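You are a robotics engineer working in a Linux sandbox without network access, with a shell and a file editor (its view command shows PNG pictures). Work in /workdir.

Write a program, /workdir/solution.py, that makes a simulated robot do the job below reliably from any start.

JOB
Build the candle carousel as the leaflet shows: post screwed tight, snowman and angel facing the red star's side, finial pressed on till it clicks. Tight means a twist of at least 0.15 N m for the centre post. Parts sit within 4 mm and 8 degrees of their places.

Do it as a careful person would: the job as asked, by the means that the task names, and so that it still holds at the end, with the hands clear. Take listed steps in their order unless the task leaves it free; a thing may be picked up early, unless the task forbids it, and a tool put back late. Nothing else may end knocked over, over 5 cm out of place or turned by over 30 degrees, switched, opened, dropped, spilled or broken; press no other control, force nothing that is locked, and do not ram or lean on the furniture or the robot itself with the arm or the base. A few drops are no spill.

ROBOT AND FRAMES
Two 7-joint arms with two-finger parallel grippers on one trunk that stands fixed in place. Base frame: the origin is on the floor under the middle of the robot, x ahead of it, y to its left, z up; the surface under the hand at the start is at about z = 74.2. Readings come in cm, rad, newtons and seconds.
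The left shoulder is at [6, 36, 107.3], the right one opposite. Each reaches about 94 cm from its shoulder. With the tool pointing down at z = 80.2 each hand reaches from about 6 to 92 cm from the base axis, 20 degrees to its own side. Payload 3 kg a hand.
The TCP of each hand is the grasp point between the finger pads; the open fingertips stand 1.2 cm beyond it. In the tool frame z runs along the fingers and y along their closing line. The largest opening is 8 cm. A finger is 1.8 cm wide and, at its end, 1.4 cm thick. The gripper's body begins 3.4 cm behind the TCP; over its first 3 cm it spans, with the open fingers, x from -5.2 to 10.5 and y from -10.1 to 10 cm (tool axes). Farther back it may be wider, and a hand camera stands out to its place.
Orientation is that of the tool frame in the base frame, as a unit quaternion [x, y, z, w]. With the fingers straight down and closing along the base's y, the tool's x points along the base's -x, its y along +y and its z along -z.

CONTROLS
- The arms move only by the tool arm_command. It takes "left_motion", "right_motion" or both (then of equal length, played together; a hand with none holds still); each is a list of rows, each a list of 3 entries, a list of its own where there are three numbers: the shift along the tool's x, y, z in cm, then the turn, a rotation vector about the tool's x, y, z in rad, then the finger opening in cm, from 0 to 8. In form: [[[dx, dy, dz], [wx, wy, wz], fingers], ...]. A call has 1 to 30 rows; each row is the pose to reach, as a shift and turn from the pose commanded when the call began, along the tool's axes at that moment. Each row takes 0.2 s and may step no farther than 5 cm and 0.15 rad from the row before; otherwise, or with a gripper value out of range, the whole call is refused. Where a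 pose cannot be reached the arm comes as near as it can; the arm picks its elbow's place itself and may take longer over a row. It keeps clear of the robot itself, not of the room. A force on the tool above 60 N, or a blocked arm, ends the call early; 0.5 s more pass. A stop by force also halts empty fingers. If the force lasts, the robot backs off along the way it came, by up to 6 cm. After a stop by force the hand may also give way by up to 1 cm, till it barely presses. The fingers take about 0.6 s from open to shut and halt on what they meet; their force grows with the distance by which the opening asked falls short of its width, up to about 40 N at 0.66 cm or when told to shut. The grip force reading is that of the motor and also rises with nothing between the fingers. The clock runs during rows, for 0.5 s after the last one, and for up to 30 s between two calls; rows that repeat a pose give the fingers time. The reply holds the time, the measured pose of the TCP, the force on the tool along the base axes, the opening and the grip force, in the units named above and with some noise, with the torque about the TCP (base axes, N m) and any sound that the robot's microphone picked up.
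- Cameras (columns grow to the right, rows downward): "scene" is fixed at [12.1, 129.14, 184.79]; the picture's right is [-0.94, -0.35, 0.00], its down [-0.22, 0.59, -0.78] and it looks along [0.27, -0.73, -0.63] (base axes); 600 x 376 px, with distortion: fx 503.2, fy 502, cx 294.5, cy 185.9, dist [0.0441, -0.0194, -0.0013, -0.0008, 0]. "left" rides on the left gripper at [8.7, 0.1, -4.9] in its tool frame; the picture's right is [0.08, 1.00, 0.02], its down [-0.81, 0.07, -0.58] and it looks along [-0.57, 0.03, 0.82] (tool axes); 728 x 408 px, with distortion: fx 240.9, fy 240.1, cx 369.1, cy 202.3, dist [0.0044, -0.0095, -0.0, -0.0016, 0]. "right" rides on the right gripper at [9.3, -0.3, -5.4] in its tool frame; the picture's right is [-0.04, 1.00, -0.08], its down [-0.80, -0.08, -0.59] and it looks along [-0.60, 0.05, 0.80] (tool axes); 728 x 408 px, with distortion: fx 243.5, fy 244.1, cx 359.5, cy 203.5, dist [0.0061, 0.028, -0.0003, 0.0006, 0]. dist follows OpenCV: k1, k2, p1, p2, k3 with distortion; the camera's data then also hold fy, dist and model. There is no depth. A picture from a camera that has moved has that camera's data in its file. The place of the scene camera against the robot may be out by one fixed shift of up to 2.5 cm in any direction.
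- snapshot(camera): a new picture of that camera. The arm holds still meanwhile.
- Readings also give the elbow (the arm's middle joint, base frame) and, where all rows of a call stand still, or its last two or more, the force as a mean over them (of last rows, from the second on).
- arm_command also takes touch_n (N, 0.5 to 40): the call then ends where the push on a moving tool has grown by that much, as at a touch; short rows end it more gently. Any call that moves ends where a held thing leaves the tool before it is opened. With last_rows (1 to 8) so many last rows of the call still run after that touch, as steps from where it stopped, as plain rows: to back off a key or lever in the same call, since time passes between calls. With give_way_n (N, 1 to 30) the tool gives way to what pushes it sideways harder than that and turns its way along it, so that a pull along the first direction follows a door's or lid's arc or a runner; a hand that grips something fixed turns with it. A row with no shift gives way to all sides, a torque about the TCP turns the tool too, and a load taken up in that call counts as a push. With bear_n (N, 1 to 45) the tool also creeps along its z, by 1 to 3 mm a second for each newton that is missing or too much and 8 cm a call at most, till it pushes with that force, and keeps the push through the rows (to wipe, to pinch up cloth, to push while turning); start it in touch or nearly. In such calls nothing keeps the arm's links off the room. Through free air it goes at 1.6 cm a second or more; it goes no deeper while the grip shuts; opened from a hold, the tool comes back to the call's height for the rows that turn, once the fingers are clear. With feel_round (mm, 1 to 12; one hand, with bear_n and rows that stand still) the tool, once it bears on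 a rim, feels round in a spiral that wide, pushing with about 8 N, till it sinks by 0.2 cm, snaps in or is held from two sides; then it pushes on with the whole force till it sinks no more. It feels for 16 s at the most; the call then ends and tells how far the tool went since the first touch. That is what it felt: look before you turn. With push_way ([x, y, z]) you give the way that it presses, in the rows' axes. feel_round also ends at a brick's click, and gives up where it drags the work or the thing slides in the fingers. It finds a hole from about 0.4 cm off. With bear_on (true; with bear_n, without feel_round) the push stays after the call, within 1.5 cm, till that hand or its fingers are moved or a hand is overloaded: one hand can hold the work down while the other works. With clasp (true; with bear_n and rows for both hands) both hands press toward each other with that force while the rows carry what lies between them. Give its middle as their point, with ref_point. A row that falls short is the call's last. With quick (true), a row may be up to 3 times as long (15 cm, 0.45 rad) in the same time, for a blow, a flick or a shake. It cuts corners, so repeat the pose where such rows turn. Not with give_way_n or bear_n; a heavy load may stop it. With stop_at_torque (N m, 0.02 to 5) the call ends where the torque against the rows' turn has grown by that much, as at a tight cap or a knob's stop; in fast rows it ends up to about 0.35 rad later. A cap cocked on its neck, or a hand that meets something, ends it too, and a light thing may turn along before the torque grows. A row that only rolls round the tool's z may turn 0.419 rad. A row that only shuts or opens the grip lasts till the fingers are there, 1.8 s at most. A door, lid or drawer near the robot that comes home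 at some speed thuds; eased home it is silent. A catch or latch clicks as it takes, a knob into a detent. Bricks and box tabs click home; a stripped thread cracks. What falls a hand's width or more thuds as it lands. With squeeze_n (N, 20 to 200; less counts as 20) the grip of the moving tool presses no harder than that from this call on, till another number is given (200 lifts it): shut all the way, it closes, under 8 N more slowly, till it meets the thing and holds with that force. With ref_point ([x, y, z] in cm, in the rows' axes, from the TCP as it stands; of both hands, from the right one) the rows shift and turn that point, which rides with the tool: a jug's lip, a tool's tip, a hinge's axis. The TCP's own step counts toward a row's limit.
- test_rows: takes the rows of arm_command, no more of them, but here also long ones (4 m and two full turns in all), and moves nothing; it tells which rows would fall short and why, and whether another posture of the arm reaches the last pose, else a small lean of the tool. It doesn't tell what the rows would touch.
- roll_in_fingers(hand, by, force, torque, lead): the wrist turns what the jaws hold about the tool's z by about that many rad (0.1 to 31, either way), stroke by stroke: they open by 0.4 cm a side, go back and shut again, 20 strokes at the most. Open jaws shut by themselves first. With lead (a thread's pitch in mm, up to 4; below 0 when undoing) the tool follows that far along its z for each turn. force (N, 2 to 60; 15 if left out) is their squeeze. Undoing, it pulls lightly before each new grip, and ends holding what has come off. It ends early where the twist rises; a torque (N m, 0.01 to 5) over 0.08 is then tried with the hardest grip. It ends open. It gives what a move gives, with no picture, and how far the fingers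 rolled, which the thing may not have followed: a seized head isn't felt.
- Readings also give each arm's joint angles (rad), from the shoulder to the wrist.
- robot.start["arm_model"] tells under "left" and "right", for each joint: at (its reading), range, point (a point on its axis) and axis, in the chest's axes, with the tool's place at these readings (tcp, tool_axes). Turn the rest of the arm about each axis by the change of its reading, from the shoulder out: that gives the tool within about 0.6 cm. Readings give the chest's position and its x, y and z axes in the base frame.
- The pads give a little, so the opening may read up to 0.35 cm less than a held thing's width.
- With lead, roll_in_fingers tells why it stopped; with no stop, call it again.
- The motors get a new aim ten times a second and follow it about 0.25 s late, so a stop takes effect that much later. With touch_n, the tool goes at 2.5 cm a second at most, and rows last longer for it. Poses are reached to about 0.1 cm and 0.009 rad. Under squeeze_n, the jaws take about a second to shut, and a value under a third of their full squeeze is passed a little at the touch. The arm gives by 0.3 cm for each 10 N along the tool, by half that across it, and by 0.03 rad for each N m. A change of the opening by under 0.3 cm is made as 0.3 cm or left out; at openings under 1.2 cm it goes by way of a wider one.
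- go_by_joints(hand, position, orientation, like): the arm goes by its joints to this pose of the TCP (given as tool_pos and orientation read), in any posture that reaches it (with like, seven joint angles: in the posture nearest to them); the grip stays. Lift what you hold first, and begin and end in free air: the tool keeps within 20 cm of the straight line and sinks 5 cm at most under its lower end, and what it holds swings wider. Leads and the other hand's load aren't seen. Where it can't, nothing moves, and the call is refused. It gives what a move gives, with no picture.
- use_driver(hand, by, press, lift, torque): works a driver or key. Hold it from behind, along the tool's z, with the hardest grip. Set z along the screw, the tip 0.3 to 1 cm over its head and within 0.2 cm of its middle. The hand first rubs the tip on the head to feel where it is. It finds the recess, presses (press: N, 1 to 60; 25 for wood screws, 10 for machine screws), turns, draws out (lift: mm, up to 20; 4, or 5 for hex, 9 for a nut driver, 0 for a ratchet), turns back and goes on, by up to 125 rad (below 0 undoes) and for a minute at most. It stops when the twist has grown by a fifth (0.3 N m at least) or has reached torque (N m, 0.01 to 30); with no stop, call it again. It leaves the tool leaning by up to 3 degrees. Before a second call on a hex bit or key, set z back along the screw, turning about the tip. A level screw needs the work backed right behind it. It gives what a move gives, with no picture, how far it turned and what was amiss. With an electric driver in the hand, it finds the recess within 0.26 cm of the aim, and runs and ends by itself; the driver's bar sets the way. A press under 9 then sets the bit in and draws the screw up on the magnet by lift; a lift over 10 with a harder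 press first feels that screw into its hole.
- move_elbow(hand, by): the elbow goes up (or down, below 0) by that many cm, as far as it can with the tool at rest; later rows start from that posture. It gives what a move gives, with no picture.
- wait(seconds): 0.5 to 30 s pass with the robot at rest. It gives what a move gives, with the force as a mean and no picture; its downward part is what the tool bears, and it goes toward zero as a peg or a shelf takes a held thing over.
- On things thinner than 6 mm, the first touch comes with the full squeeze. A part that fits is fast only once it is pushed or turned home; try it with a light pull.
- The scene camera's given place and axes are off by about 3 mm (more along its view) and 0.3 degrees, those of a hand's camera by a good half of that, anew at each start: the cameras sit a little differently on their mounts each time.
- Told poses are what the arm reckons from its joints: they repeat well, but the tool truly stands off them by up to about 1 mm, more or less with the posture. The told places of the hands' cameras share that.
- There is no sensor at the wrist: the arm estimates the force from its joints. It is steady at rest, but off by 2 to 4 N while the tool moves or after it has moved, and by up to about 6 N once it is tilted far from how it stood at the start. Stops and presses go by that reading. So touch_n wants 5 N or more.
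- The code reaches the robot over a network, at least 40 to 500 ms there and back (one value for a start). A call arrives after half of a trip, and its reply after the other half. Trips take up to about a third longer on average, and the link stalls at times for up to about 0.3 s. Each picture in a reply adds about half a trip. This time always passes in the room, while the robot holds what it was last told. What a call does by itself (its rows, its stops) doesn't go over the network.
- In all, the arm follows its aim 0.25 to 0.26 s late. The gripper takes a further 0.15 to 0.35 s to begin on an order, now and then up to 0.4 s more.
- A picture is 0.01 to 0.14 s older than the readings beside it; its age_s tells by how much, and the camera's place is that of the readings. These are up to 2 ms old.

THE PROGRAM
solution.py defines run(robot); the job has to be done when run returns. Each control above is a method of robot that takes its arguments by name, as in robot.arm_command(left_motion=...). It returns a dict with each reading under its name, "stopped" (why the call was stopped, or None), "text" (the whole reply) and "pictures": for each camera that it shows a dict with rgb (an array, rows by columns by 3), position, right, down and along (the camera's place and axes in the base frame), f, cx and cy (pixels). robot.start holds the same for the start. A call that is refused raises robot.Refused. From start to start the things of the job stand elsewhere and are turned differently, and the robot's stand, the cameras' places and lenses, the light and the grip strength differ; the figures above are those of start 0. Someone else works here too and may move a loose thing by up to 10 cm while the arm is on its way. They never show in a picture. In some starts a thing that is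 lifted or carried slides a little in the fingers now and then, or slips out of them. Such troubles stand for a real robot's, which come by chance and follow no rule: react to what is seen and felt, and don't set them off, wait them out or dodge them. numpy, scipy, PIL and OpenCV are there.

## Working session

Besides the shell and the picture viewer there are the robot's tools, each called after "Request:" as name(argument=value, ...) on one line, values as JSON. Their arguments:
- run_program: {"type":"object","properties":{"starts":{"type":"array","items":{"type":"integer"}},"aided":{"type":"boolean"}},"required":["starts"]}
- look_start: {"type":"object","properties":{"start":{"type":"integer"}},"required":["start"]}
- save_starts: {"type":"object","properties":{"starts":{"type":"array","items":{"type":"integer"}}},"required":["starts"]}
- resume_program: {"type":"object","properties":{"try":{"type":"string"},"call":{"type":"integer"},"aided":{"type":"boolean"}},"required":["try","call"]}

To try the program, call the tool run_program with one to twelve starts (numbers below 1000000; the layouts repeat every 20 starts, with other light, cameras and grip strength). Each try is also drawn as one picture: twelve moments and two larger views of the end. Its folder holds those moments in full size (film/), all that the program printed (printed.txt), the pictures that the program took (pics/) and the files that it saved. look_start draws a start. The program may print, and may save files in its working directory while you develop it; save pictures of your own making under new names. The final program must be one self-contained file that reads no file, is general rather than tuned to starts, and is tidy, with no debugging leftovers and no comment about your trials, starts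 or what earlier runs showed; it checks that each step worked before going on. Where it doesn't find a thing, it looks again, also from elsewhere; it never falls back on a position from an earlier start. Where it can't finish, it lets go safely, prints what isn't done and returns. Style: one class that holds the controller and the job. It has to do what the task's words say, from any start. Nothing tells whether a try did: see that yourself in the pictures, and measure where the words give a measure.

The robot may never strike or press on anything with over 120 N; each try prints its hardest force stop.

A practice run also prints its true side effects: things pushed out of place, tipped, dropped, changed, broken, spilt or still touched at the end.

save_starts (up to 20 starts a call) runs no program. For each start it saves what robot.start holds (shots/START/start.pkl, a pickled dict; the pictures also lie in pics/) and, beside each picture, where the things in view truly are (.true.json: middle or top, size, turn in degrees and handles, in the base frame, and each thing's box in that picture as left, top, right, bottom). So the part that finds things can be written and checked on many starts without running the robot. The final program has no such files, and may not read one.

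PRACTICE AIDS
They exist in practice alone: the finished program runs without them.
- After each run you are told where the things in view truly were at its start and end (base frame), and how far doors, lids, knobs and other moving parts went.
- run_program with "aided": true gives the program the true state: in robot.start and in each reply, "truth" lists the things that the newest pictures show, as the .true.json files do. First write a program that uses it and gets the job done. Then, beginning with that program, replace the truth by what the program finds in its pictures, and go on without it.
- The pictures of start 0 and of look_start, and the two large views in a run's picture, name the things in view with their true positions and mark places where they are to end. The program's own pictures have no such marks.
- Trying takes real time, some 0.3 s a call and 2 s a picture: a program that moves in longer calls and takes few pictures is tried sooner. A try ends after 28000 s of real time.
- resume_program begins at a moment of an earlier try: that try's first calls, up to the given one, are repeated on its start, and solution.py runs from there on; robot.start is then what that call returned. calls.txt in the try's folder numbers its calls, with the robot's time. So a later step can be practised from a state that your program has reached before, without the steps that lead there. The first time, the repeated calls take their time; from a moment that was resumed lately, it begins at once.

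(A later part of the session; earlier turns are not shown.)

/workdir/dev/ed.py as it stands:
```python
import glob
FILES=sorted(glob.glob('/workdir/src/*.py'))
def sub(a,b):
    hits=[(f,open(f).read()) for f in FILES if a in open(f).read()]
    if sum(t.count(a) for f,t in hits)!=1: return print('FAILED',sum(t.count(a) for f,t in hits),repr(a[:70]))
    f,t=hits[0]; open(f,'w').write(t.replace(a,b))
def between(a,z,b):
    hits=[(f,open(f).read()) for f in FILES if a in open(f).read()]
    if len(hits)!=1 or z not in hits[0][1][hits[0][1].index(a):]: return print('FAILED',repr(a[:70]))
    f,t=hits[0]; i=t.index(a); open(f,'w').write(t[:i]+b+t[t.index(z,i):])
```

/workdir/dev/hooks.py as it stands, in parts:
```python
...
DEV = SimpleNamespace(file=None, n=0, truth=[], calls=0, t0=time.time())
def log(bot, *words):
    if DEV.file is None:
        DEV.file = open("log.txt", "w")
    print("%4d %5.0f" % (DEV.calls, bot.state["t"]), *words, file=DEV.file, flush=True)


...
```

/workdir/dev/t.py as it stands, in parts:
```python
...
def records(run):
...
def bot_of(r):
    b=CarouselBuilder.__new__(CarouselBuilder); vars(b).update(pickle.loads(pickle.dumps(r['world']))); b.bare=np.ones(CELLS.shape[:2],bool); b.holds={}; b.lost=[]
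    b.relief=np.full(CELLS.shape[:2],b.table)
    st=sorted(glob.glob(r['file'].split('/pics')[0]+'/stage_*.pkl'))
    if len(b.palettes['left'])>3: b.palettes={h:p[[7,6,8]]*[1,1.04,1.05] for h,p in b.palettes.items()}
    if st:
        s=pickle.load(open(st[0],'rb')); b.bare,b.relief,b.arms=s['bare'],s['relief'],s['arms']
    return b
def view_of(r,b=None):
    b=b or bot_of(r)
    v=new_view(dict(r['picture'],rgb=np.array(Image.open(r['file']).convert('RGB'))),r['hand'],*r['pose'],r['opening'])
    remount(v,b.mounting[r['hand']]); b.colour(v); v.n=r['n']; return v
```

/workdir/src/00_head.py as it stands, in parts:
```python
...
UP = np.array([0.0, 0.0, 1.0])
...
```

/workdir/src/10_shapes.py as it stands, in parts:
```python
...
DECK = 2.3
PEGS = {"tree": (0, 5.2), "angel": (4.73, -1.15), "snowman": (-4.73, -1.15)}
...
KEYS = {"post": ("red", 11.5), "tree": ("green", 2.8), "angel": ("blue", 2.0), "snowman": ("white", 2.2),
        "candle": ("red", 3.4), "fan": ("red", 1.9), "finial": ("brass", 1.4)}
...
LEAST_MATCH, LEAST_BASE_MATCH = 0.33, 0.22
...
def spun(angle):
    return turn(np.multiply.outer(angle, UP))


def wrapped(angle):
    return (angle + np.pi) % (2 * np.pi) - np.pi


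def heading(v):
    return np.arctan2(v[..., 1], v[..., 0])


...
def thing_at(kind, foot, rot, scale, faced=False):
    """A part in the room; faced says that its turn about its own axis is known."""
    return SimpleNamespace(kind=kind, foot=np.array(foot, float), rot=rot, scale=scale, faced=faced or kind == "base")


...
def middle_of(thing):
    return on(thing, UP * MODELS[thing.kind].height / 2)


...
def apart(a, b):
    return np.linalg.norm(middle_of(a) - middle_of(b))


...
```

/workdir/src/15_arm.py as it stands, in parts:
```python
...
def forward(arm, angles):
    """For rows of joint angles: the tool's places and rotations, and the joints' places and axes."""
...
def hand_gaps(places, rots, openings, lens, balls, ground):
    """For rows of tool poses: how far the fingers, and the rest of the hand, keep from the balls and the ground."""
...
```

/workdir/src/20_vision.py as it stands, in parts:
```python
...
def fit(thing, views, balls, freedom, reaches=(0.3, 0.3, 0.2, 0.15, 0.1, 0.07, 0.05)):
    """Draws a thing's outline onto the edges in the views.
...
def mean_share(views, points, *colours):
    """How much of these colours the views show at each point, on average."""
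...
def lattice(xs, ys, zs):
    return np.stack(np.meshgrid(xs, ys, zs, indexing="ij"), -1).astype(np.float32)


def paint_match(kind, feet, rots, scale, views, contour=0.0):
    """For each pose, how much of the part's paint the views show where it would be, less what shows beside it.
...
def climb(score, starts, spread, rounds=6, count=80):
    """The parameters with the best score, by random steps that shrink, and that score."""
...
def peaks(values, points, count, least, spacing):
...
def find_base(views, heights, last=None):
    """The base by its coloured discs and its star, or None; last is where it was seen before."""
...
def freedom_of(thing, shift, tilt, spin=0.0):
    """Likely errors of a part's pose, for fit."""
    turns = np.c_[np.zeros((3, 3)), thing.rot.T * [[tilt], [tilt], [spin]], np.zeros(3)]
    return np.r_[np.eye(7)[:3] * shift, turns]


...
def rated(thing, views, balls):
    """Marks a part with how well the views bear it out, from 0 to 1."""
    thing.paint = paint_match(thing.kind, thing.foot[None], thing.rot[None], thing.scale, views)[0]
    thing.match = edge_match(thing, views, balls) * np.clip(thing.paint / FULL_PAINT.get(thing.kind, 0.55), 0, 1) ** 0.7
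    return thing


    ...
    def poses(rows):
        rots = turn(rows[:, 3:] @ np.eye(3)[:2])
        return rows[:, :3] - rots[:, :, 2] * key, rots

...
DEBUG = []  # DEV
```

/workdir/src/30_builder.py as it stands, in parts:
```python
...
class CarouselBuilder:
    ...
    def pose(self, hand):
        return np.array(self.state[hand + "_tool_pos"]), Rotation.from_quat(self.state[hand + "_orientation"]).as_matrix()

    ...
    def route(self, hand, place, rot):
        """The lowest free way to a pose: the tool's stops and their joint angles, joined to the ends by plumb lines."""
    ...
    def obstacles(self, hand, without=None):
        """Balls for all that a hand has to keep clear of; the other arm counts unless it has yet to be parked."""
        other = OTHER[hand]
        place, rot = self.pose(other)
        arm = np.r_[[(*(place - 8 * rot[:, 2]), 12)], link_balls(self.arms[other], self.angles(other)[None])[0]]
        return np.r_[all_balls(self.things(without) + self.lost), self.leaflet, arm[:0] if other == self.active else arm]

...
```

```bash
cd /workdir && grep -h -E "torques|twist" runs/021_*/log.txt | sed -E 's/ +/ /g' | cut -c1-170 | head -90
```

```text
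 138 439 torques [0.01, -0.09, -0.11, -0.15] [-1.4, 0.7, 9.4] [33.0, -118.0]
 143 446 torques [-0.12, -0.13, -0.14, -0.12] [-4.3, -0.3, -1.6] [33.0, -118.0]
 143 446 twist 0.04
 168 508 torques [0.19, 0.1, 0.04, 0.01] [-2.1, 0.1, 10.9] [8.0, -143.0]
 173 516 torques [-0.07, -0.06, -0.07, -0.06] [-2.7, -0.1, -2.3] [8.0, -143.0]
 173 516 twist 0.15
 198 576 torques [-0.06, -0.15, -0.21, -0.2] [-1.6, -0.4, 14.0] [4.0, -147.0]
 203 583 torques [-0.28, -0.29, -0.28, -0.29] [-3.4, -1.5, -1.3] [4.0, -147.0]
 203 583 twist 0.13
 228 644 torques [0.05, 0.02, -0.01, -0.03] [-2.7, -1.4, 7.9] [-21.0, -172.0]
 233 652 torques [-0.09, -0.1, -0.09, -0.09] [-3.5, -1.5, -0.2] [-21.0, -172.0]
 233 652 twist 0.1
 278 845 torques [0.18, 0.21, 0.18, 0.2] [-2.9, -0.7, 10.1] [-102.0, 107.0]
 283 852 torques [0.05, 0.05, 0.03, 0.05] [-3.0, -0.8, -0.7] [-102.0, 107.0]
 283 852 twist 0.15
 308 913 torques [0.25, 0.2, 0.17, 0.17] [-2.8, -1.5, 11.8] [-124.0, 85.0]
 313 921 torques [0.02, 0.02, 0.02, 0.01] [-3.6, -1.7, -1.0] [-124.0, 85.0]
 313 921 twist 0.18
 338 981 torques [0.17, 0.12, 0.09, 0.11] [-0.6, -0.9, 13.9] [-129.0, 80.0]
 343 989 torques [-0.14, -0.15, -0.15, -0.15] [-2.5, -1.1, -0.1] [-129.0, 80.0]
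 343 989 twist 0.27
 118 326 torques [-0.06, -0.1, -0.1, -0.11] [-0.6, -4.1, 8.8] [51.0, -67.0]
 123 332 torques [-0.2, -0.2, -0.21, -0.2] [-0.2, -4.7, 0.0] [51.0, -67.0]
 123 332 twist 0.11
 147 384 torques [-0.28, -0.35, -0.46, -0.51] [0.5, -5.0, 10.8] [51.0, -67.0]
 152 391 torques [-0.39, -0.39, -0.38, -0.39] [0.4, -7.1, 0.4] [51.0, -67.0]
 152 391 twist -0.01
 176 443 torques [-0.22, -0.32, -0.43, -0.47] [-0.1, -3.0, 16.2] [51.0, -67.0]
 181 450 torques [-0.28, -0.28, -0.27, -0.27] [0.5, -5.6, -1.7] [51.0, -67.0]
 181 450 twist -0.08
 205 501 torques [-0.06, -0.09, -0.13, -0.26] [0.2, -6.3, 4.0] [51.0, -67.0]
 210 508 torques [-0.34, -0.34, -0.34, -0.34] [-0.1, -6.2, -1.2] [51.0, -67.0]
 210 508 twist 0.2
 121 376 torques [0.49, 0.48, 0.41, 0.57] [2.3, 3.6, 9.0] [172.0, -81.0]
 126 384 torques [0.06, 0.07, 0.07, 0.07] [1.2, 1.6, -0.6] [173.0, -81.0]
 126 384 twist 0.42
 124 409 torques [-0.14, -0.18, -0.18, -0.21] [-0.1, 0.9, 7.2] [-68.0, -89.0]
 129 416 torques [-0.3, -0.3, -0.3, -0.29] [-1.8, 0.4, -0.5] [-68.0, -89.0]
 129 416 twist 0.12
 153 472 torques [0.07, -0.02, -0.1, -0.13] [-1.6, -0.8, 8.2] [-68.0, -89.0]
 158 480 torques [-0.33, -0.33, -0.33, -0.33] [-3.1, -0.1, -2.3] [-68.0, -89.0]
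 158 480 twist 0.29
 143 413 torques [0.26, 0.22, 0.19, 0.15] [-1.1, -3.0, 14.9] [46.0, -70.0]
 148 421 torques [-0.1, -0.12, -0.09, -0.09] [-1.8, -0.3, 3.3] [46.0, -70.0]
 148 421 twist 0.3
 147 379 torques [0.41, 0.35, 0.34, 0.5] [4.2, 3.3, 10.5] [105.0, -61.0]
 152 386 torques [-0.07, -0.06, -0.06, -0.06] [2.6, 1.4, -1.1] [105.0, -61.0]
 152 386 twist 0.46
 140 382 torques [0.44, 0.35, 0.49, 0.35] [0.5, 1.3, 13.5] [156.0, -78.0]
 145 388 torques [-0.05, -0.05, -0.07, -0.06] [1.1, -1.2, 1.6] [157.0, -78.0]
 145 388 twist 0.46
 114 330 torques [0.45, 0.37, 0.36, -0.05] [-2.8, 1.1, 13.8] [141.0, -58.0]
 119 336 torques [-0.17, -0.17, -0.18, -0.17] [-0.2, 0.8, 1.6] [141.0, -58.0]
 119 336 twist 0.46
 137 373 torques [0.1, 0.13, 0.02, 0.01] [-1.2, -0.9, 11.7] [-159.0, -59.0]
 142 378 torques [-0.14, -0.14, -0.14, -0.14] [-1.1, -0.9, 0.4] [-159.0, -59.0]
 142 378 twist 0.2
 167 427 torques [0.23, 0.16, 0.28, 0.1] [4.4, -1.0, 12.2] [-159.0, -59.0]
 172 433 torques [-0.11, -0.11, -0.12, -0.11] [-0.8, -1.9, 0.2] [-159.0, -59.0]
 172 433 twist 0.3
 119 352 torques [0.15, 0.17, 0.13, 0.01] [-2.9, -0.6, 8.2] [-37.0, -64.0]
 124 359 torques [-0.2, -0.23, -0.19, -0.17] [-1.5, -0.6, -2.1] [-37.0, -64.0]
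 124 359 twist 0.31
 115 340 torques [0.0, -0.04, -0.06, -0.08] [-2.1, 2.4, 12.0] [-154.0, -77.0]
 120 347 torques [-0.19, -0.18, -0.19, -0.19] [-2.0, 2.3, -0.8] [-154.0, -77.0]
 120 347 twist 0.14
 145 399 torques [0.08, 0.01, 0.01, 0.09] [-0.5, -0.8, 8.9] [-154.0, -77.0]
 150 406 torques [-0.18, -0.17, -0.17, -0.18] [-0.5, 1.4, -1.9] [-154.0, -77.0]
 150 406 twist 0.22
 175 458 torques [0.2, 0.19, 0.17, 0.17] [-1.9, 0.4, 13.5] [-154.0, -77.0]
 180 465 torques [-0.04, -0.02, -0.02, -0.03] [-2.0, 2.4, 0.2] [-154.0, -77.0]
 180 465 twist 0.21
```

```bash
cd /workdir && sed -n 455,482p runs/021_start49/calls.txt | cut -c1-260; awk '$1>=462 && $1<=480' runs/021_start49/log.txt | cut -c1-170; ls runs/021_start49 runs/021_start49/film; python - <<'E'
exec(open('/workdir/dev/t.py').read())
R=records('021_start49')
for n,r in R.items():
    if 440<n<492: print(n,r['hand'],r['pose'][0],[ (t['centre'],t['yaw']) for t in r['truth'] if t['name'].endswith('base')])
E
```

```text
455 1167.2 s go_by_joints
456 1170.3 s arm_command
457 1170.5 s snapshot
458 1172.3 s arm_command
459 1173.8 s arm_command
460 1176.4 s arm_command
461 1178.6 s arm_command
462 1180.9 s arm_command
463 1182.8 s arm_command
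464 1185.9 s arm_command
465 1188.2 s arm_command
466 1189.7 s go_by_joints
467 1191.3 s arm_command
468 1193.1 s arm_command
469 1193.2 s snapshot
470 1200.3 s arm_command
471 1202.6 s go_by_joints
472 1208.2 s go_by_joints
473 1215.0 s arm_command
474 1215.1 s snapshot
475 1233.8 s arm_command
476 1238.5 s go_by_joints
477 1239.8 s go_by_joints
478 1255.6 s arm_command
479 1255.7 s snapshot
480 1260.2 s go_by_joints
481 1260.3 s snapshot
482 1267.7 s arm_command
 462  1181 pressed [ 0.11 -0.02 -0.08] [-0.3, -0.7, 18.8]
 474  1215    track base [44.36  0.76 76.17] t0 y-78.7 m0.39 p0.47 | err [ 1.46 -2.04  0.07] t0 dy-1.7
 474  1215    inspect2 candle [53.04 -2.62 79.81] t118 m0.54 p0.90 | err [ 2.64 -0.72 -0.49] t0
 479  1256    track base [44.35  0.76 76.17] t0 y-78.7 m0.29 p0.34 | err [ 1.45 -2.04  0.07] t0 dy-1.7
 479  1256    inspect3 candle [59.55  3.19 77.47] t90 m0.43 p0.51 | err [ 9.15  5.09 -2.83] t0
runs/021_start49:
calls.txt
film
film.png
log.txt
pics
printed.txt
solution.py
stage_153.pkl
stage_191.pkl
stage_234.pkl
stage_304.pkl
stage_344.pkl
stage_385.pkl
stage_434.pkl
stage_537.pkl
stage_63.pkl
stage_679.pkl
views.pkl

runs/021_start49/film:
00_0s.png
01_36s.png
02_97s.png
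03_151s.png
04_256s.png
05_428s.png
06_667s.png
07_924s.png
08_1146s.png
09_1342s.png
10_1661s.png
11_1937s.png
441 right [ 84.38 -11.    85.15] [([44.5, 0.8, 76.1], -79.0)]
443 right [ 83.11 -11.83  85.15] [([44.5, 0.8, 76.1], -79.0)]
448 right [ 81.32 -11.66  84.39] [([44.5, 0.8, 76.1], -79.0)]
457 right [39.64 -6.54 85.02] [([44.5, 0.8, 76.1], -79.0)]
469 right [40.59 -6.   86.73] [([44.4, 0.8, 76.1], -79.0)]
474 right [36.54 -9.49 85.34] [([42.9, 2.8, 76.1], -77.0)]
479 right [52.95 -0.74 88.09] [([42.9, 2.8, 76.1], -77.0)]
481 right [60.18  4.21 83.92] [([42.9, 2.8, 76.1], -77.0)]
485 right [49.29 -5.48 87.91] [([42.9, 2.8, 76.1], -77.0)]
489 right [41.9  12.41 89.36] [([42.9, 2.8, 76.1], -77.0)]
```

```bash
cd /workdir && python - <<'E'
exec(open('/workdir/dev/t.py').read())
R=records('021_start49')
b=bot_of(R[469]); print(b.pose('right')[0], b.angles('right'), R[474]['world']['state']['right_joint angles'])
stops,rots,angles=b.route('right',*R[474]['pose'])
print(stops); print(angles)
path=np.vstack([np.linspace(a,c,12) for a,c in zip(angles,angles[1:])])
p,t=forward(b.arms['right'],path)[:2]
g=hand_gaps(p,t,8,b.lens['right'],b.obstacles('right'),b.ground)
print(np.c_[p,t[:,:,2],g[0],g[1]])
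for n in (469,474):
    pl,ro=R[n]['pose']
    print(n,[np.round(hand_gaps((pl+u*UP)[None],ro[None],8,b.lens['right'],b.obstacles('right'),b.ground),1).ravel() for u in range(0,18,2)])
print([ (t['name'],t['centre']) for t in R[469]['truth']])
print([ (t['name'],t['centre']) for t in R[474]['truth']])
E
```

```text
[40.59 -6.   86.73] [ 0.68  0.1   0.07  2.61  0.78  0.31 -1.56] [-1.103, 1.222, 1.424, 2.717, -1.744, 0.939, -2.51]
[[ 40.59  -6.   100.34]
 [ 38.56  -7.75 100.34]
 [ 36.54  -9.49 100.34]]
[[ 0.68 -0.25 -0.01  2.59  0.39  0.65 -1.2 ]
 [ 0.68 -0.34  0.02  2.68  0.18  0.62 -2.31]
 [-1.23  1.29  1.92  2.71 -1.28  1.18 -2.65]]
[[ 40.59  -6.   100.34  -0.     0.3   -0.96   5.69   8.63]
 [ 40.4   -6.16 100.34   0.01   0.29  -0.96   5.46   8.54]
 [ 40.21  -6.33 100.34   0.01   0.28  -0.96   5.16   8.43]
 [ 40.02  -6.49 100.34   0.02   0.27  -0.96   4.84   8.3 ]
 [ 39.83  -6.65 100.35   0.03   0.26  -0.97   4.6    8.19]
 [ 39.64  -6.81 100.35   0.03   0.25  -0.97   4.45   8.12]
 [ 39.46  -6.97 100.35   0.04   0.24  -0.97   4.43   8.11]
 [ 39.28  -7.12 100.35   0.05   0.23  -0.97   4.55   8.13]
 [ 39.1   -7.28 100.34   0.06   0.22  -0.97   4.76   8.15]
 [ 38.92  -7.44 100.34   0.06   0.21  -0.97   4.91   8.17]
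 [ 38.74  -7.59 100.34   0.07   0.21  -0.98   5.08   8.19]
 [ 38.56  -7.74 100.34   0.08   0.2   -0.98   5.38   8.25]
 [ 38.56  -7.74 100.34   0.08   0.2   -0.98   5.38   8.25]
 [ 37.19 -10.42  93.34  -0.01  -0.02  -1.     6.28   3.24]
 [ 34.71 -13.27  87.29  -0.12  -0.19  -0.97   4.     3.79]
 [ 31.36 -15.58  82.61  -0.23  -0.32  -0.92   5.65   4.83]
 [ 27.67 -16.82  79.51  -0.31  -0.4   -0.86   2.52   2.41]
 [ 24.31 -16.72  78.02  -0.37  -0.42  -0.83   1.45   1.39]
 [ 21.97 -15.32  78.08  -0.39  -0.4   -0.83   2.2    1.27]
 [ 21.2  -12.98  79.62  -0.39  -0.33  -0.86   3.66   3.5 ]
 [ 22.39 -10.32  82.62  -0.34  -0.21  -0.92   6.22   6.86]
 [ 25.61  -8.18  87.08  -0.24  -0.05  -0.97   8.55   6.62]
 [ 30.58  -7.57  93.02  -0.08   0.12  -0.99   8.32   5.56]
 [ 36.54  -9.49 100.34   0.15   0.26  -0.95   9.     9.  ]]
469 [array([2.3, 2.2]), array([4.1, 2.8]), array([4.2, 3.2]), array([4.2, 3.4]), array([4.7, 4.3]), array([5.3, 5.8]), array([5.3, 7.4]), array([5.8, 8.9]), array([6.9, 9. ])]
474 [array([3.5, 2.3]), array([4.4, 2.9]), array([5.7, 3. ]), array([7.4, 3.4]), array([9. , 4.6]), array([9. , 6.3]), array([9., 8.]), array([9., 9.]), array([9., 9.])]
[('carousel base', [44.4, 0.8, 76.1]), ('fan wheel', [70.2, 38.7, 76.4]), ('wooden tree', [49.9, 1.8, 80.3]), ('wooden snowman', [42.2, 5.5, 80.1]), ('wooden angel', [44.2, -4.5, 79.9]), ('thin candle', [51.8, -4.2, 80.3]), ('thin candle', [49.4, 8.1, 80.3]), ('thin candle', [37.1, 5.7, 80.4]), ('thin candle', [39.5, -6.6, 80.3]), ('centre post', [44.4, 0.8, 87.3]), ('brass finial', [53.3, 39.9, 76.1]), ('candle board', [75.3, -7.9, 75.1])]
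[('carousel base', [42.9, 2.8, 76.1]), ('fan wheel', [70.2, 38.7, 76.4]), ('wooden tree', [48.4, 4.0, 80.3]), ('wooden snowman', [40.4, 7.5, 80.1]), ('wooden angel', [42.8, -2.5, 79.9]), ('thin candle', [50.4, -1.9, 80.3]), ('thin candle', [47.6, 10.3, 80.3]), ('thin candle', [35.4, 7.5, 80.3]), ('thin candle', [38.2, -4.7, 80.3]), ('centre post', [42.9, 2.8, 87.3]), ('brass finial', [53.3, 39.9, 76.1]), ('candle board', [75.3, -7.9, 75.1])]
```

```bash
cd /workdir && python - <<'E'
exec(open('/workdir/dev/t.py').read())
A=[]
for d in sorted(glob.glob('runs/019_*')+glob.glob('runs/02[01]_*')):
    R=records(d.split('/')[1]); prev=None
    for n,r in R.items():
        a=np.array(r['world']['state'][r['hand']+'_joint angles']); A.append(a)
        bs=[t for t in r['truth'] if t['name'].endswith('base')]
        if abs(a[2])>0.7: print(d[5:],n,r['hand'],r['pose'][0].round(0),r['pose'][1][:,2].round(2),a.round(1),'open',r['opening'])
        if bs:
            c=np.r_[bs[0]['centre'][:2]]
            if prev is not None and np.linalg.norm(c-prev[1])>0.7 and len(r['world']['done'])>0: print('   BASE MOVED',d[5:],prev[0],n,c-prev[1],len(r['world']['done']))
            prev=(n,c)
A=np.array(A); print(np.percentile(A,[0,1,5,50,95,99,100],axis=0))
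b=bot_of(r); print(b.arms['right'].limits)
E
```

```text
   BASE MOVED 019_start21 631 641 [0.9 0.4] 9
019_start22 477 left [46. 32. 80.] [-0.07  0.29 -0.96] [ 1.6  0.8 -1.2  2.5  1.   0.7  1.4] open 7.99
019_start24 341 right [45. -9. 84.] [ 0.15  0.26 -0.95] [-1.   1.1  1.3  2.5 -1.6  0.8 -2.7] open 7.96
019_start24 545 left [63. 51. 79.] [-0.21  0.21 -0.96] [ 0.6  0.9 -0.8  1.9  0.5  0.8  1.9] open 8.0
019_start28 507 left [54. 56. 80.] [-0.21  0.2  -0.96] [ 0.5  0.7 -0.8  2.2  0.4  0.6  1.8] open 7.98
019_start37 62 left [40.  3. 85.] [ 0.07  0.28 -0.96] [ 2.1  0.7 -1.2  2.4  0.6  0.8  1.8] open 8.01
019_start37 193 right [ 51. -10.  84.] [-0.   -0.3  -0.95] [ 1.5  0.7 -1.   2.2  0.4  0.8  1.9] open 7.99
020_start21 194 right [ 51. -26.  83.] [-0.08 -0.28 -0.96] [ 1.4  0.6 -1.1  2.4  0.5  0.7  1.8] open 7.99
020_start24 361 right [ 52. -27.  82.] [-0.   -0.29 -0.96] [ 1.1  0.4 -0.8  2.4  0.1  0.5  1.8] open 8.0
020_start27 515 left [45. 37. 81.] [-0.01  0.3  -0.95] [ 1.2  0.4 -1.   2.7  0.2  0.3  1.6] open 8.01
020_start31 60 left [43. -5. 85.] [ 0.15  0.26 -0.96] [ 1.6  0.5 -0.7  2.1  0.1  0.7  1.9] open 7.99
020_start31 189 right [ 60. -14.  84.] [ 0.55 -0.15 -0.82] [ 1.2  0.6 -0.8  2.3 -0.9 -0.   1.7] open 3.59
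020_start32 282 right [41. -2. 86.] [ 0.13  0.41 -0.9 ] [-0.8  1.1  1.3  2.5 -1.7  0.6 -2.7] open 1.57
020_start38 62 left [38. -1. 84.] [ 0.15  0.26 -0.95] [ 1.9  0.5 -0.9  2.3  0.2  0.6  1.9] open 8.0
020_start38 499 left [48. 40. 79.] [-0.15  0.25 -0.96] [ 1.1  0.6 -0.9  2.5  0.5  0.5  1.8] open 8.0
020_start39 319 right [ 65. -29.  84.] [-0.08 -0.29 -0.95] [ 0.9  0.7 -0.7  2.   0.2  0.8  1.9] open 8.02
021_start42 397 right [ 47. -26.  82.] [-0.08 -0.29 -0.96] [ 1.8  1.1 -1.3  2.5  1.1  1.   1.5] open 8.01
021_start42 655 right [ 45. -26.  82.] [ 0.26  0.15 -0.95] [-0.4  0.3  0.8  2.8  0.9 -0.2 -1.1] open 8.01
021_start42 660 right [ 47. -26.  82.] [-0.   -0.3  -0.96] [ 1.8  1.1 -1.3  2.5  1.2  0.9  1.2] open 8.01
021_start42 743 right [ 46. -25.  79.] [ 0.21 -0.21 -0.96] [ 1.1  0.4 -0.8  2.7 -0.5  0.1  1.6] open 7.98
021_start43 61 left [42. -4. 84.] [ 0.15  0.25 -0.96] [ 1.6  0.5 -0.7  2.2  0.1  0.7  1.9] open 7.95
021_start44 273 right [ 53. -26.  81.] [ 0.   -0.29 -0.96] [ 1.1  0.5 -0.8  2.4  0.2  0.5  1.8] open 8.0
021_start44 552 left [63. 52. 79.] [-0.21  0.21 -0.95] [ 0.5  0.8 -0.8  1.9  0.4  0.8  1.9] open 7.98
021_start45 468 right [ 65. -28.  84.] [-0.08 -0.28 -0.96] [ 0.9  0.7 -0.7  1.9  0.3  0.8  1.9] open 8.02
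021_start49 267 right [ 53. -26.  84.] [-0.08 -0.29 -0.96] [ 1.5  0.8 -1.2  2.3  0.6  0.8  1.7] open 8.0
021_start49 474 right [37. -9. 85.] [ 0.15  0.26 -0.95] [-1.1  1.2  1.4  2.7 -1.7  0.9 -2.5] open 7.96
   BASE MOVED 021_start49 469 474 [-1.5  2. ] 7
021_start55 432 left [46. 16. 87.] [ 0.21 -0.21 -0.96] [-1.2  1.2  1.4  2.6 -1.7  0.9 -2.5] open 8.0
021_start55 519 left [43. -3. 85.] [ 0.15  0.25 -0.96] [ 1.6  0.5 -0.7  2.2  0.1  0.7  1.9] open 8.0
[[-1.23 -0.49 -1.31  0.59 -2.61 -0.38 -3.52]
 [-0.24 -0.31 -0.53  0.93 -1.06  0.01 -3.45]
 [-0.07 -0.15 -0.17  1.27 -0.59  0.2  -3.3 ]
 [ 0.45  0.34  0.03  2.1   0.    0.83 -1.12]
 [ 0.92  0.92  0.2   2.65  0.7   1.29  1.76]
 [ 1.22  1.11  0.34  2.81  1.22  1.58  1.92]
 [ 2.08  1.32  1.45  2.89  2.57  2.11  2.07]]
[[-2.86 -1.73 -2.86  0.1  -2.86 -0.58 -3.65]
 [ 2.86  1.73  2.86  3.04  2.86  3.12  2.08]]
```

```bash
cd /workdir && awk '/def tighten/,/def review/' runs/020_start21/solution.py; grep -h -E "torques|twist" runs/020_*/log.txt runs/019_*/log.txt | sed -E 's/ +/ /g' | cut -c1-170 | head -50
```

```text
    def tighten(self, step):
        """Turns the post by its bulb, pressing the base to the table; tells whether the wrist has felt enough twist."""
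        for push, squeeze in ((0.4, 30), (0.55, 200)):
            post = self.locate(self.seat(step))
            if apart(post, self.seat(step)) > 0.6:
                break
            tables = self.both_ratings(post, post)
            for table in tables.values():
                table[:] = np.min([np.roll(table, k, 2) for k in range(3)], 0)
                table[np.arange(len(table)) != len(PAD_SPOTS)] = -np.inf
            plan = self.best_plan(post, tables, tables)
            if not plan:
                break
            self.grasp(post, plan, squeeze)
            hand, twists = plan.hand, []
            place, rot = self.pose(hand)
            self.glide(hand, place - push * UP, rot, 0.2, None)
            for _ in range(3):
                place, rot = self.pose(hand)
                self.glide(hand, place, spun(-0.16) @ rot, 0.2, None)
                twists.append(self.state[hand + "_wrist_torque"][2])
                log(self, "turned", self.state[hand + "_contact_force"], self.state[hand + "_wrist_torque"], yaws(self))  # DEV
            self.release_to_room(self.carried())
            self.held = None
            self.fingers(hand, plan.opening)
            twist = twists[-1] - self.state[hand + "_wrist_torque"][2]
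            log(self, "twist", twist, self.state[hand + "_contact_force"], self.state[hand + "_wrist_torque"])  # DEV
            self.back_off(hand)
            if twist >= LEAST_TWIST:
                self.rise += post.foot[2] - self.seat(step).foot[2]
                return True
        return False

    def review(self):
 113 341 twist 0.44 [-1.3, 1.0, -0.2] [-0.24, -0.2, -0.04]
 109 303 twist 0.25 [0.9, 1.1, -1.4] [-0.41, 0.18, -0.22]
 122 385 twist 0.24 [-0.6, 0.1, -0.1] [-0.07, 0.27, -0.05]
 144 438 twist 0.23 [0.9, 0.6, 0.3] [0.02, 0.15, 0.03]
 184 628 twist 0.19999999999999998 [0.4, 1.2, -0.2] [0.26, 0.44, 0.01]
 205 676 twist 0.34 [-0.4, 0.4, -0.1] [-0.09, 0.28, 0.04]
 155 382 twist 0.38000000000000006 [1.1, 2.2, 0.3] [-0.23, 0.01, 0.18]
 123 346 twist 0.15000000000000002 [0.0, -1.5, 0.7] [-0.06, -0.28, -0.01]
 145 394 twist 0.26 [1.4, -1.6, -1.6] [-0.15, 0.21, -0.09]
 121 395 twist 0.38 [2.6, -1.1, 2.1] [-0.32, 0.13, -0.16]
 163 402 twist 0.34 [1.5, 0.3, 1.2] [0.06, 0.15, -0.08]
 213 600 twist 0.38999999999999996 [1.6, -0.2, 0.4] [-0.28, -0.05, -0.04]
 204 523 twist 0.39 [0.0, -3.7, 2.9] [0.37, -0.01, -0.16]
 115 336 twist 0.23 [1.1, 1.4, 0.3] [-0.26, -0.26, -0.03]
 136 383 twist 0.41 [0.5, 1.1, 0.0] [-0.3, -0.28, 0.01]
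 110 310 twist 0.44 [-0.7, 3.1, 4.6] [-0.17, -0.26, 0.45]
 131 362 twist 0.51 [1.5, 0.4, -1.8] [-0.17, 0.02, -0.04]
 114 346 twist 0.29000000000000004 [-1.4, 0.7, 0.7] [-0.1, -0.21, -0.26]
 131 325 twist 0.22 [0.4, 0.8, 0.9] [-0.34, -0.07, -0.31]
 153 372 twist 0.22 [0.5, 1.0, 0.4] [-0.31, -0.04, -0.16]
 198 506 twist 0.30000000000000004 [0.3, -0.6, 0.8] [-0.33, 0.02, -0.54]
 130 339 twist 0.27999999999999997 [3.6, 3.3, 2.3] [-0.36, 0.22, 0.41]
 135 399 twist 0.52 [0.8, -0.5, 0.0] [0.09, 0.14, -0.01]
 123 363 twist 0.09000000000000001 [0.6, 1.3, -1.1] [0.31, 0.02, 0.11]
 145 414 twist 0.28 [0.6, 0.7, -1.5] [0.2, 0.26, 0.38]
 116 357 twist 0.34 [1.0, 0.7, 1.3] [-0.01, -0.13, -0.17]
 112 355 twist 0.6100000000000001 [0.7, -3.5, 0.1] [0.1, 0.09, -0.07]
 116 318 twist 0.72 [0.7, 1.5, 1.4] [-0.12, -0.24, 0.13]
 116 340 twist 0.5 [0.1, 1.6, 1.9] [-0.09, -0.24, 0.3]
```

```bash
cd /workdir && python - <<'E'
import glob,re,numpy as np
rows=[]
for d in sorted(glob.glob('runs/019_*')+glob.glob('runs/02[01]_*')):
    if d.endswith('021_start51'): continue
    st=0
    for l in open(d+'/log.txt'):
        if 'STAGE' in l: st=int(l.split()[3])+1
        m=re.search(r'track base .* m([\d.]+) p([\d.]+) \| err \[(.*?)\] t\d+ dy(\S+)',l)
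        if m:
            e=np.array(m[3].split(),float); rows.append((float(m[1]),float(m[2]),np.hypot(*e[:2]),float(m[4]),st))
            if rows[-1][0]<.3 or rows[-1][1]<.33 or rows[-1][2]>.45 or abs(rows[-1][3])>2.5: print(d[5:],l.split()[0],np.round(rows[-1],2))
rows=np.array(rows); print(len(rows)); print(np.percentile(rows,[1,5,25,50,95,99],axis=0).round(2))
E
```

```text
019_start15 482 [ 0.34  0.23  0.19 -0.4   9.  ]
019_start15 528 [ 0.19  0.29  0.58 -2.6  10.  ]
019_start15 530 [ 0.16  0.19  0.27  0.3  10.  ]
019_start21 504 [0.35 0.22 0.13 0.3  9.  ]
019_start22 454 [ 0.44  0.32  0.14 -1.2   9.  ]
019_start22 464 [ 0.45  0.3   0.13 -0.2   9.  ]
019_start22 503 [ 0.31  0.22  0.22  3.3  10.  ]
019_start22 505 [ 0.33  0.23  0.09 -0.4  10.  ]
019_start23 520 [ 0.07  0.27  0.28 -0.1  10.  ]
019_start23 522 [ 0.08  0.33  0.22  0.1  10.  ]
019_start24 525 [0.29 0.28 0.15 1.8  9.  ]
019_start24 562 [ 0.07  0.45  0.27 -0.7  10.  ]
019_start24 564 [ 0.06  0.44  0.29 -0.6  10.  ]
019_start24 566 [ 0.08  0.39  0.18 -0.7  10.  ]
019_start24 579 [ 0.44  0.32  0.14 -0.3  10.  ]
019_start24 599 [ 0.26  0.28  0.05  1.4  10.  ]
019_start24 610 [ 0.24  0.3   0.27  1.2  10.  ]
019_start24 612 [ 0.17  0.21  0.38  1.7  10.  ]
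019_start25 505 [ 0.39  0.34  0.12 86.3   9.  ]
019_start25 513 [ 0.39  0.33  0.13 86.    9.  ]
019_start25 692 [ 0.14  0.27  0.32  0.1  10.  ]
019_start25 694 [ 0.15  0.26  0.31  0.1  10.  ]
019_start26 509 [ 0.31  0.3   0.19 -1.9   9.  ]
019_start26 659 [ 0.19  0.29  0.21  0.7  10.  ]
019_start26 661 [ 0.24  0.28  0.18  0.5  10.  ]
019_start28 537 [ 0.08  0.07  0.06 -2.3  10.  ]
019_start28 539 [ 0.09  0.1   0.15 -1.5  10.  ]
019_start28 541 [ 0.15  0.2   0.17 -1.5  10.  ]
019_start37 499 [ 0.27  0.17  0.15 -0.2   9.  ]
019_start37 573 [ 0.    0.25  0.16 -1.1  10.  ]
019_start37 575 [ 0.    0.19  0.16 -1.1  10.  ]
020_start21 308 [0.38 0.26 0.12 0.3  5.  ]
020_start24 169 [ 0.09  0.81 26.74  4.2   1.  ]
020_start24 190 [ 8.000e-02  6.500e-01  3.299e+01 -1.764e+02  1.000e+00]
020_start31 145 [  0.18   0.77  30.07 138.7    1.  ]
020_start31 1275 [ 0.48  0.49  0.46 -0.1  10.  ]
020_start34 104 [0.31 0.44 5.44 1.8  0.  ]
021_start49 474 [ 0.39  0.47  2.51 -1.7   8.  ]
021_start49 479 [ 0.29  0.34  2.5  -1.7   8.  ]
1261
[[ 0.15  0.26  0.01 -1.1   0.  ]
 [ 0.46  0.39  0.02 -0.6   0.  ]
 [ 0.51  0.54  0.05 -0.4   1.  ]
 [ 0.54  0.65  0.08 -0.1   4.  ]
 [ 0.6   0.87  0.21  0.5  10.  ]
 [ 0.63  0.9   0.3   0.9  10.  ]]
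```

```bash
cd /workdir && cat > /tmp/e1.py <<'E'
exec(open('/workdir/dev/ed.py').read())
between('def find_base(views, heights, last=None):','def freedom_of(','''def find_base(views, balls, heights, last=None):
    """The base by its coloured discs, its star and its edges, or None; last is where it was seen before."""
    def score(poses):
        stray = np.abs(poses[:, 2] - poses[:, 2].clip(min(heights) - 0.7, max(heights) + 0.7))
        return paint_match("base", poses[:, :3], spun(poses[:, 3]), poses[:, 4].clip(0.88, 1.12), views) - stray

    free, scale = last is None, last.scale if last else 1
    points = lattice(np.arange(25, 95, 0.6), np.arange(-45, 50, 0.6), np.add(heights, DECK))
    yaws = np.radians(np.arange(0, 360, 8))
    feet, found = [np.tile(last.foot, (len(yaws), 1))] if last else [], []
    for kind in ("angel", "tree"):
        share = ndimage.uniform_filter(mean_share(views, points, KEYS[kind][0]), (3, 3, 1))
        seeds = peaks(share - ndimage.uniform_filter(share, (13, 13, 1)), points, 10, 0.1, 1.2)
        feet += [seed - spun(yaws) @ (*PEGS[kind], DECK) * scale for seed in seeds]
    guesses = [np.c_[rows[:, :2], rows[:, 2].clip(min(heights), max(heights)), yaws, np.full(len(yaws), scale)] for rows in feet]
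    for starts in sorted(guesses, key=lambda rows: -score(rows).max())[:5]:
        pose, paint = climb(score, starts, [0.5, 0.5, 0.4 * free, 0.08, 0.03 * free], 7, 120)
        if paint > 0.22:
            base = fit(thing_at("base", pose[:3], spun(pose[3]), pose[4]), views, balls,
                       np.diag([1, 1, free, 0, 0, 0.1, 0.05 * free]), (0.5, 0.5, 0.4, 0.3, 0.3, 0.2, 0.2, 0.1, 0.1))
            found += [base] * bool(rated(base, views, balls).match > LEAST_BASE_MATCH + 0.08)
    DEBUG[:] = found  # DEV
    return max(found, key=lambda base: base.match * base.paint, default=None)


''')
E
python /tmp/e1.py; cat > dev/fb.py <<'E'
exec(open('/workdir/dev/t.py').read())
for d in sorted(glob.glob('runs/019_*')+glob.glob('runs/02[01]_*'))[::-1]:
    R=list(records(d.split('/')[1]).values())[:2]; b=bot_of(R[0]); b.bare[:]=True
    V=[view_of(r,b) for r in R]; t0=time.time()
    f=find_base(V,[],74.2+np.array([-.9,0,.9]))
    t=[t for r in R for t in r['truth'] if t['name'].endswith('base')][-1]
    print(d[5:],'%.1fs'%(time.time()-t0),f and (middle_of(f)-t['centre']).round(2),f and round(np.degrees(wrapped(heading(f.rot[:,0])-np.radians(t['yaw']))),1),' '.join('%s%.2f/%.2f'%('' if apart(x,f)<1 and x.rot[:,0]@f.rot[:,0]>.98 else '!',x.match,x.paint) for x in DEBUG))
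E
python dev/fb.py
```

```text
021_start57 0.6s [ 0.13 -0.29 -0.01] 0.1 0.61/0.87 0.61/0.86 0.61/0.87 0.61/0.86 0.61/0.86
021_start56 0.5s [-0.02 -0.11  0.09] -0.3 0.60/0.81 0.60/0.81 0.60/0.81 0.60/0.81
021_start55 0.6s [ 0.12 -0.01 -0.2 ] -0.1 0.57/0.86 0.57/0.86 0.57/0.86 0.57/0.86 0.57/0.86
021_start53 0.6s [-0.04 -0.19  0.07] 0.1 0.64/0.87 0.64/0.87 0.64/0.87 0.64/0.87 0.64/0.87
021_start51 0.6s [-0.32 -0.25  0.27] -0.1 0.53/0.77 0.53/0.77
021_start49 0.6s [-0.01 -0.11 -0.15] 0.0 0.60/0.87 0.60/0.87 0.60/0.87 0.60/0.87 0.60/0.87
021_start48 0.6s [0.11 0.15 0.55] -0.4 0.46/0.86 0.46/0.86 0.46/0.86 0.46/0.86 0.46/0.86
021_start46 0.6s [-0.06 -0.1   0.44] 0.4 0.64/0.87 0.65/0.87 0.65/0.87 0.65/0.87
021_start45 0.5s [ 0.05  0.02 -0.06] -0.1 0.67/0.90 0.67/0.90 0.67/0.90 0.67/0.90 0.67/0.90
021_start44 0.5s [ 0.18 -0.26 -0.16] -0.5 0.54/0.85 0.53/0.85 0.54/0.85 0.54/0.85
021_start43 0.5s [ 0.04 -0.08 -0.18] -0.3 0.65/0.91 0.65/0.91 0.65/0.91 0.65/0.91
021_start42 0.5s [-0.2   0.    0.37] 0.3 0.62/0.85 0.62/0.85 0.62/0.85
020_start39 0.6s [-0.21  0.1   0.45] 0.5 0.63/0.91 0.63/0.91 0.63/0.91 0.63/0.91 0.63/0.91
020_start38 0.5s [-0.05 -0.1   0.24] -0.0 0.61/0.86 0.61/0.86 0.61/0.86 0.61/0.86 0.61/0.86
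020_start36 0.5s [ 0.21  0.05 -0.27] -0.2 0.63/0.90 0.63/0.90 0.63/0.90 0.63/0.90
020_start34 0.5s [-0.1   0.13  0.1 ] -0.3 0.57/0.87 0.57/0.87 0.57/0.87 0.57/0.87 0.57/0.87
020_start32 0.5s [-0.   -0.02  0.36] -0.3 0.63/0.92 0.63/0.92 0.63/0.92 0.63/0.92 0.63/0.92
020_start31 0.5s [ 0.04 -0.3   0.2 ] 0.2 0.58/0.81 0.58/0.81 0.58/0.81 0.58/0.81 0.58/0.81
020_start30 0.5s [-0.18  0.01  0.36] -0.5 0.56/0.88 0.56/0.88 0.57/0.88 0.56/0.88 0.56/0.88
020_start29 0.5s [ 0.31  0.12 -0.25] 0.1 0.61/0.87 0.61/0.87 0.61/0.87 0.61/0.87 0.61/0.87
020_start27 0.5s [-0.33 -0.33  0.07] 0.0 0.63/0.88 0.63/0.88 0.63/0.88 0.63/0.88 0.63/0.88
020_start24 0.5s [-0.22  0.14  0.11] -0.4 0.61/0.78 0.61/0.78
020_start21 0.5s [ 0.02 -0.15  0.11] -0.2 0.63/0.83 0.63/0.83 0.63/0.83 0.63/0.82 0.63/0.83
020_start20 0.5s [-0.11 -0.08  0.17] -0.1 0.59/0.90 0.59/0.90 0.59/0.90 0.59/0.90 0.59/0.90
019_start37 0.6s [-0.43 -0.22  0.53] 0.0 0.59/0.89 0.59/0.89 0.59/0.89 0.59/0.89 0.59/0.89
019_start28 0.6s [-0.17 -0.01  0.16] -0.2 0.60/0.87 0.60/0.87 0.60/0.87 0.60/0.87 0.60/0.87
019_start26 0.6s [-0.19  0.01 -0.1 ] 0.5 0.57/0.85 0.57/0.85 0.57/0.85 0.57/0.85 0.57/0.85
019_start25 0.6s [ 0.07 -0.17 -0.04] -0.3 0.58/0.82 0.58/0.82 0.58/0.82 0.58/0.82 0.58/0.82
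019_start24 0.5s [-0.22  0.15  0.07] -0.5 0.61/0.80 0.61/0.80
019_start23 0.5s [ 0.03 -0.07 -0.14] -0.5 0.57/0.86 0.57/0.86 0.57/0.86 0.57/0.86
019_start22 0.5s [-0.09 -0.04 -0.01] 0.1 0.63/0.87 0.63/0.87 0.63/0.87
019_start21 0.6s [ 0.02 -0.17  0.06] -0.3 0.63/0.83 0.63/0.83 0.63/0.83 0.63/0.83 0.63/0.83
019_start20 0.6s [-0.12 -0.09  0.19] -0.1 0.59/0.89 0.59/0.89 0.59/0.89 0.59/0.90 0.59/0.89
019_start15 0.6s [-0.32 -0.11  0.51] 0.2 0.63/0.87 0.63/0.87 0.63/0.87 0.63/0.87 0.63/0.87
```

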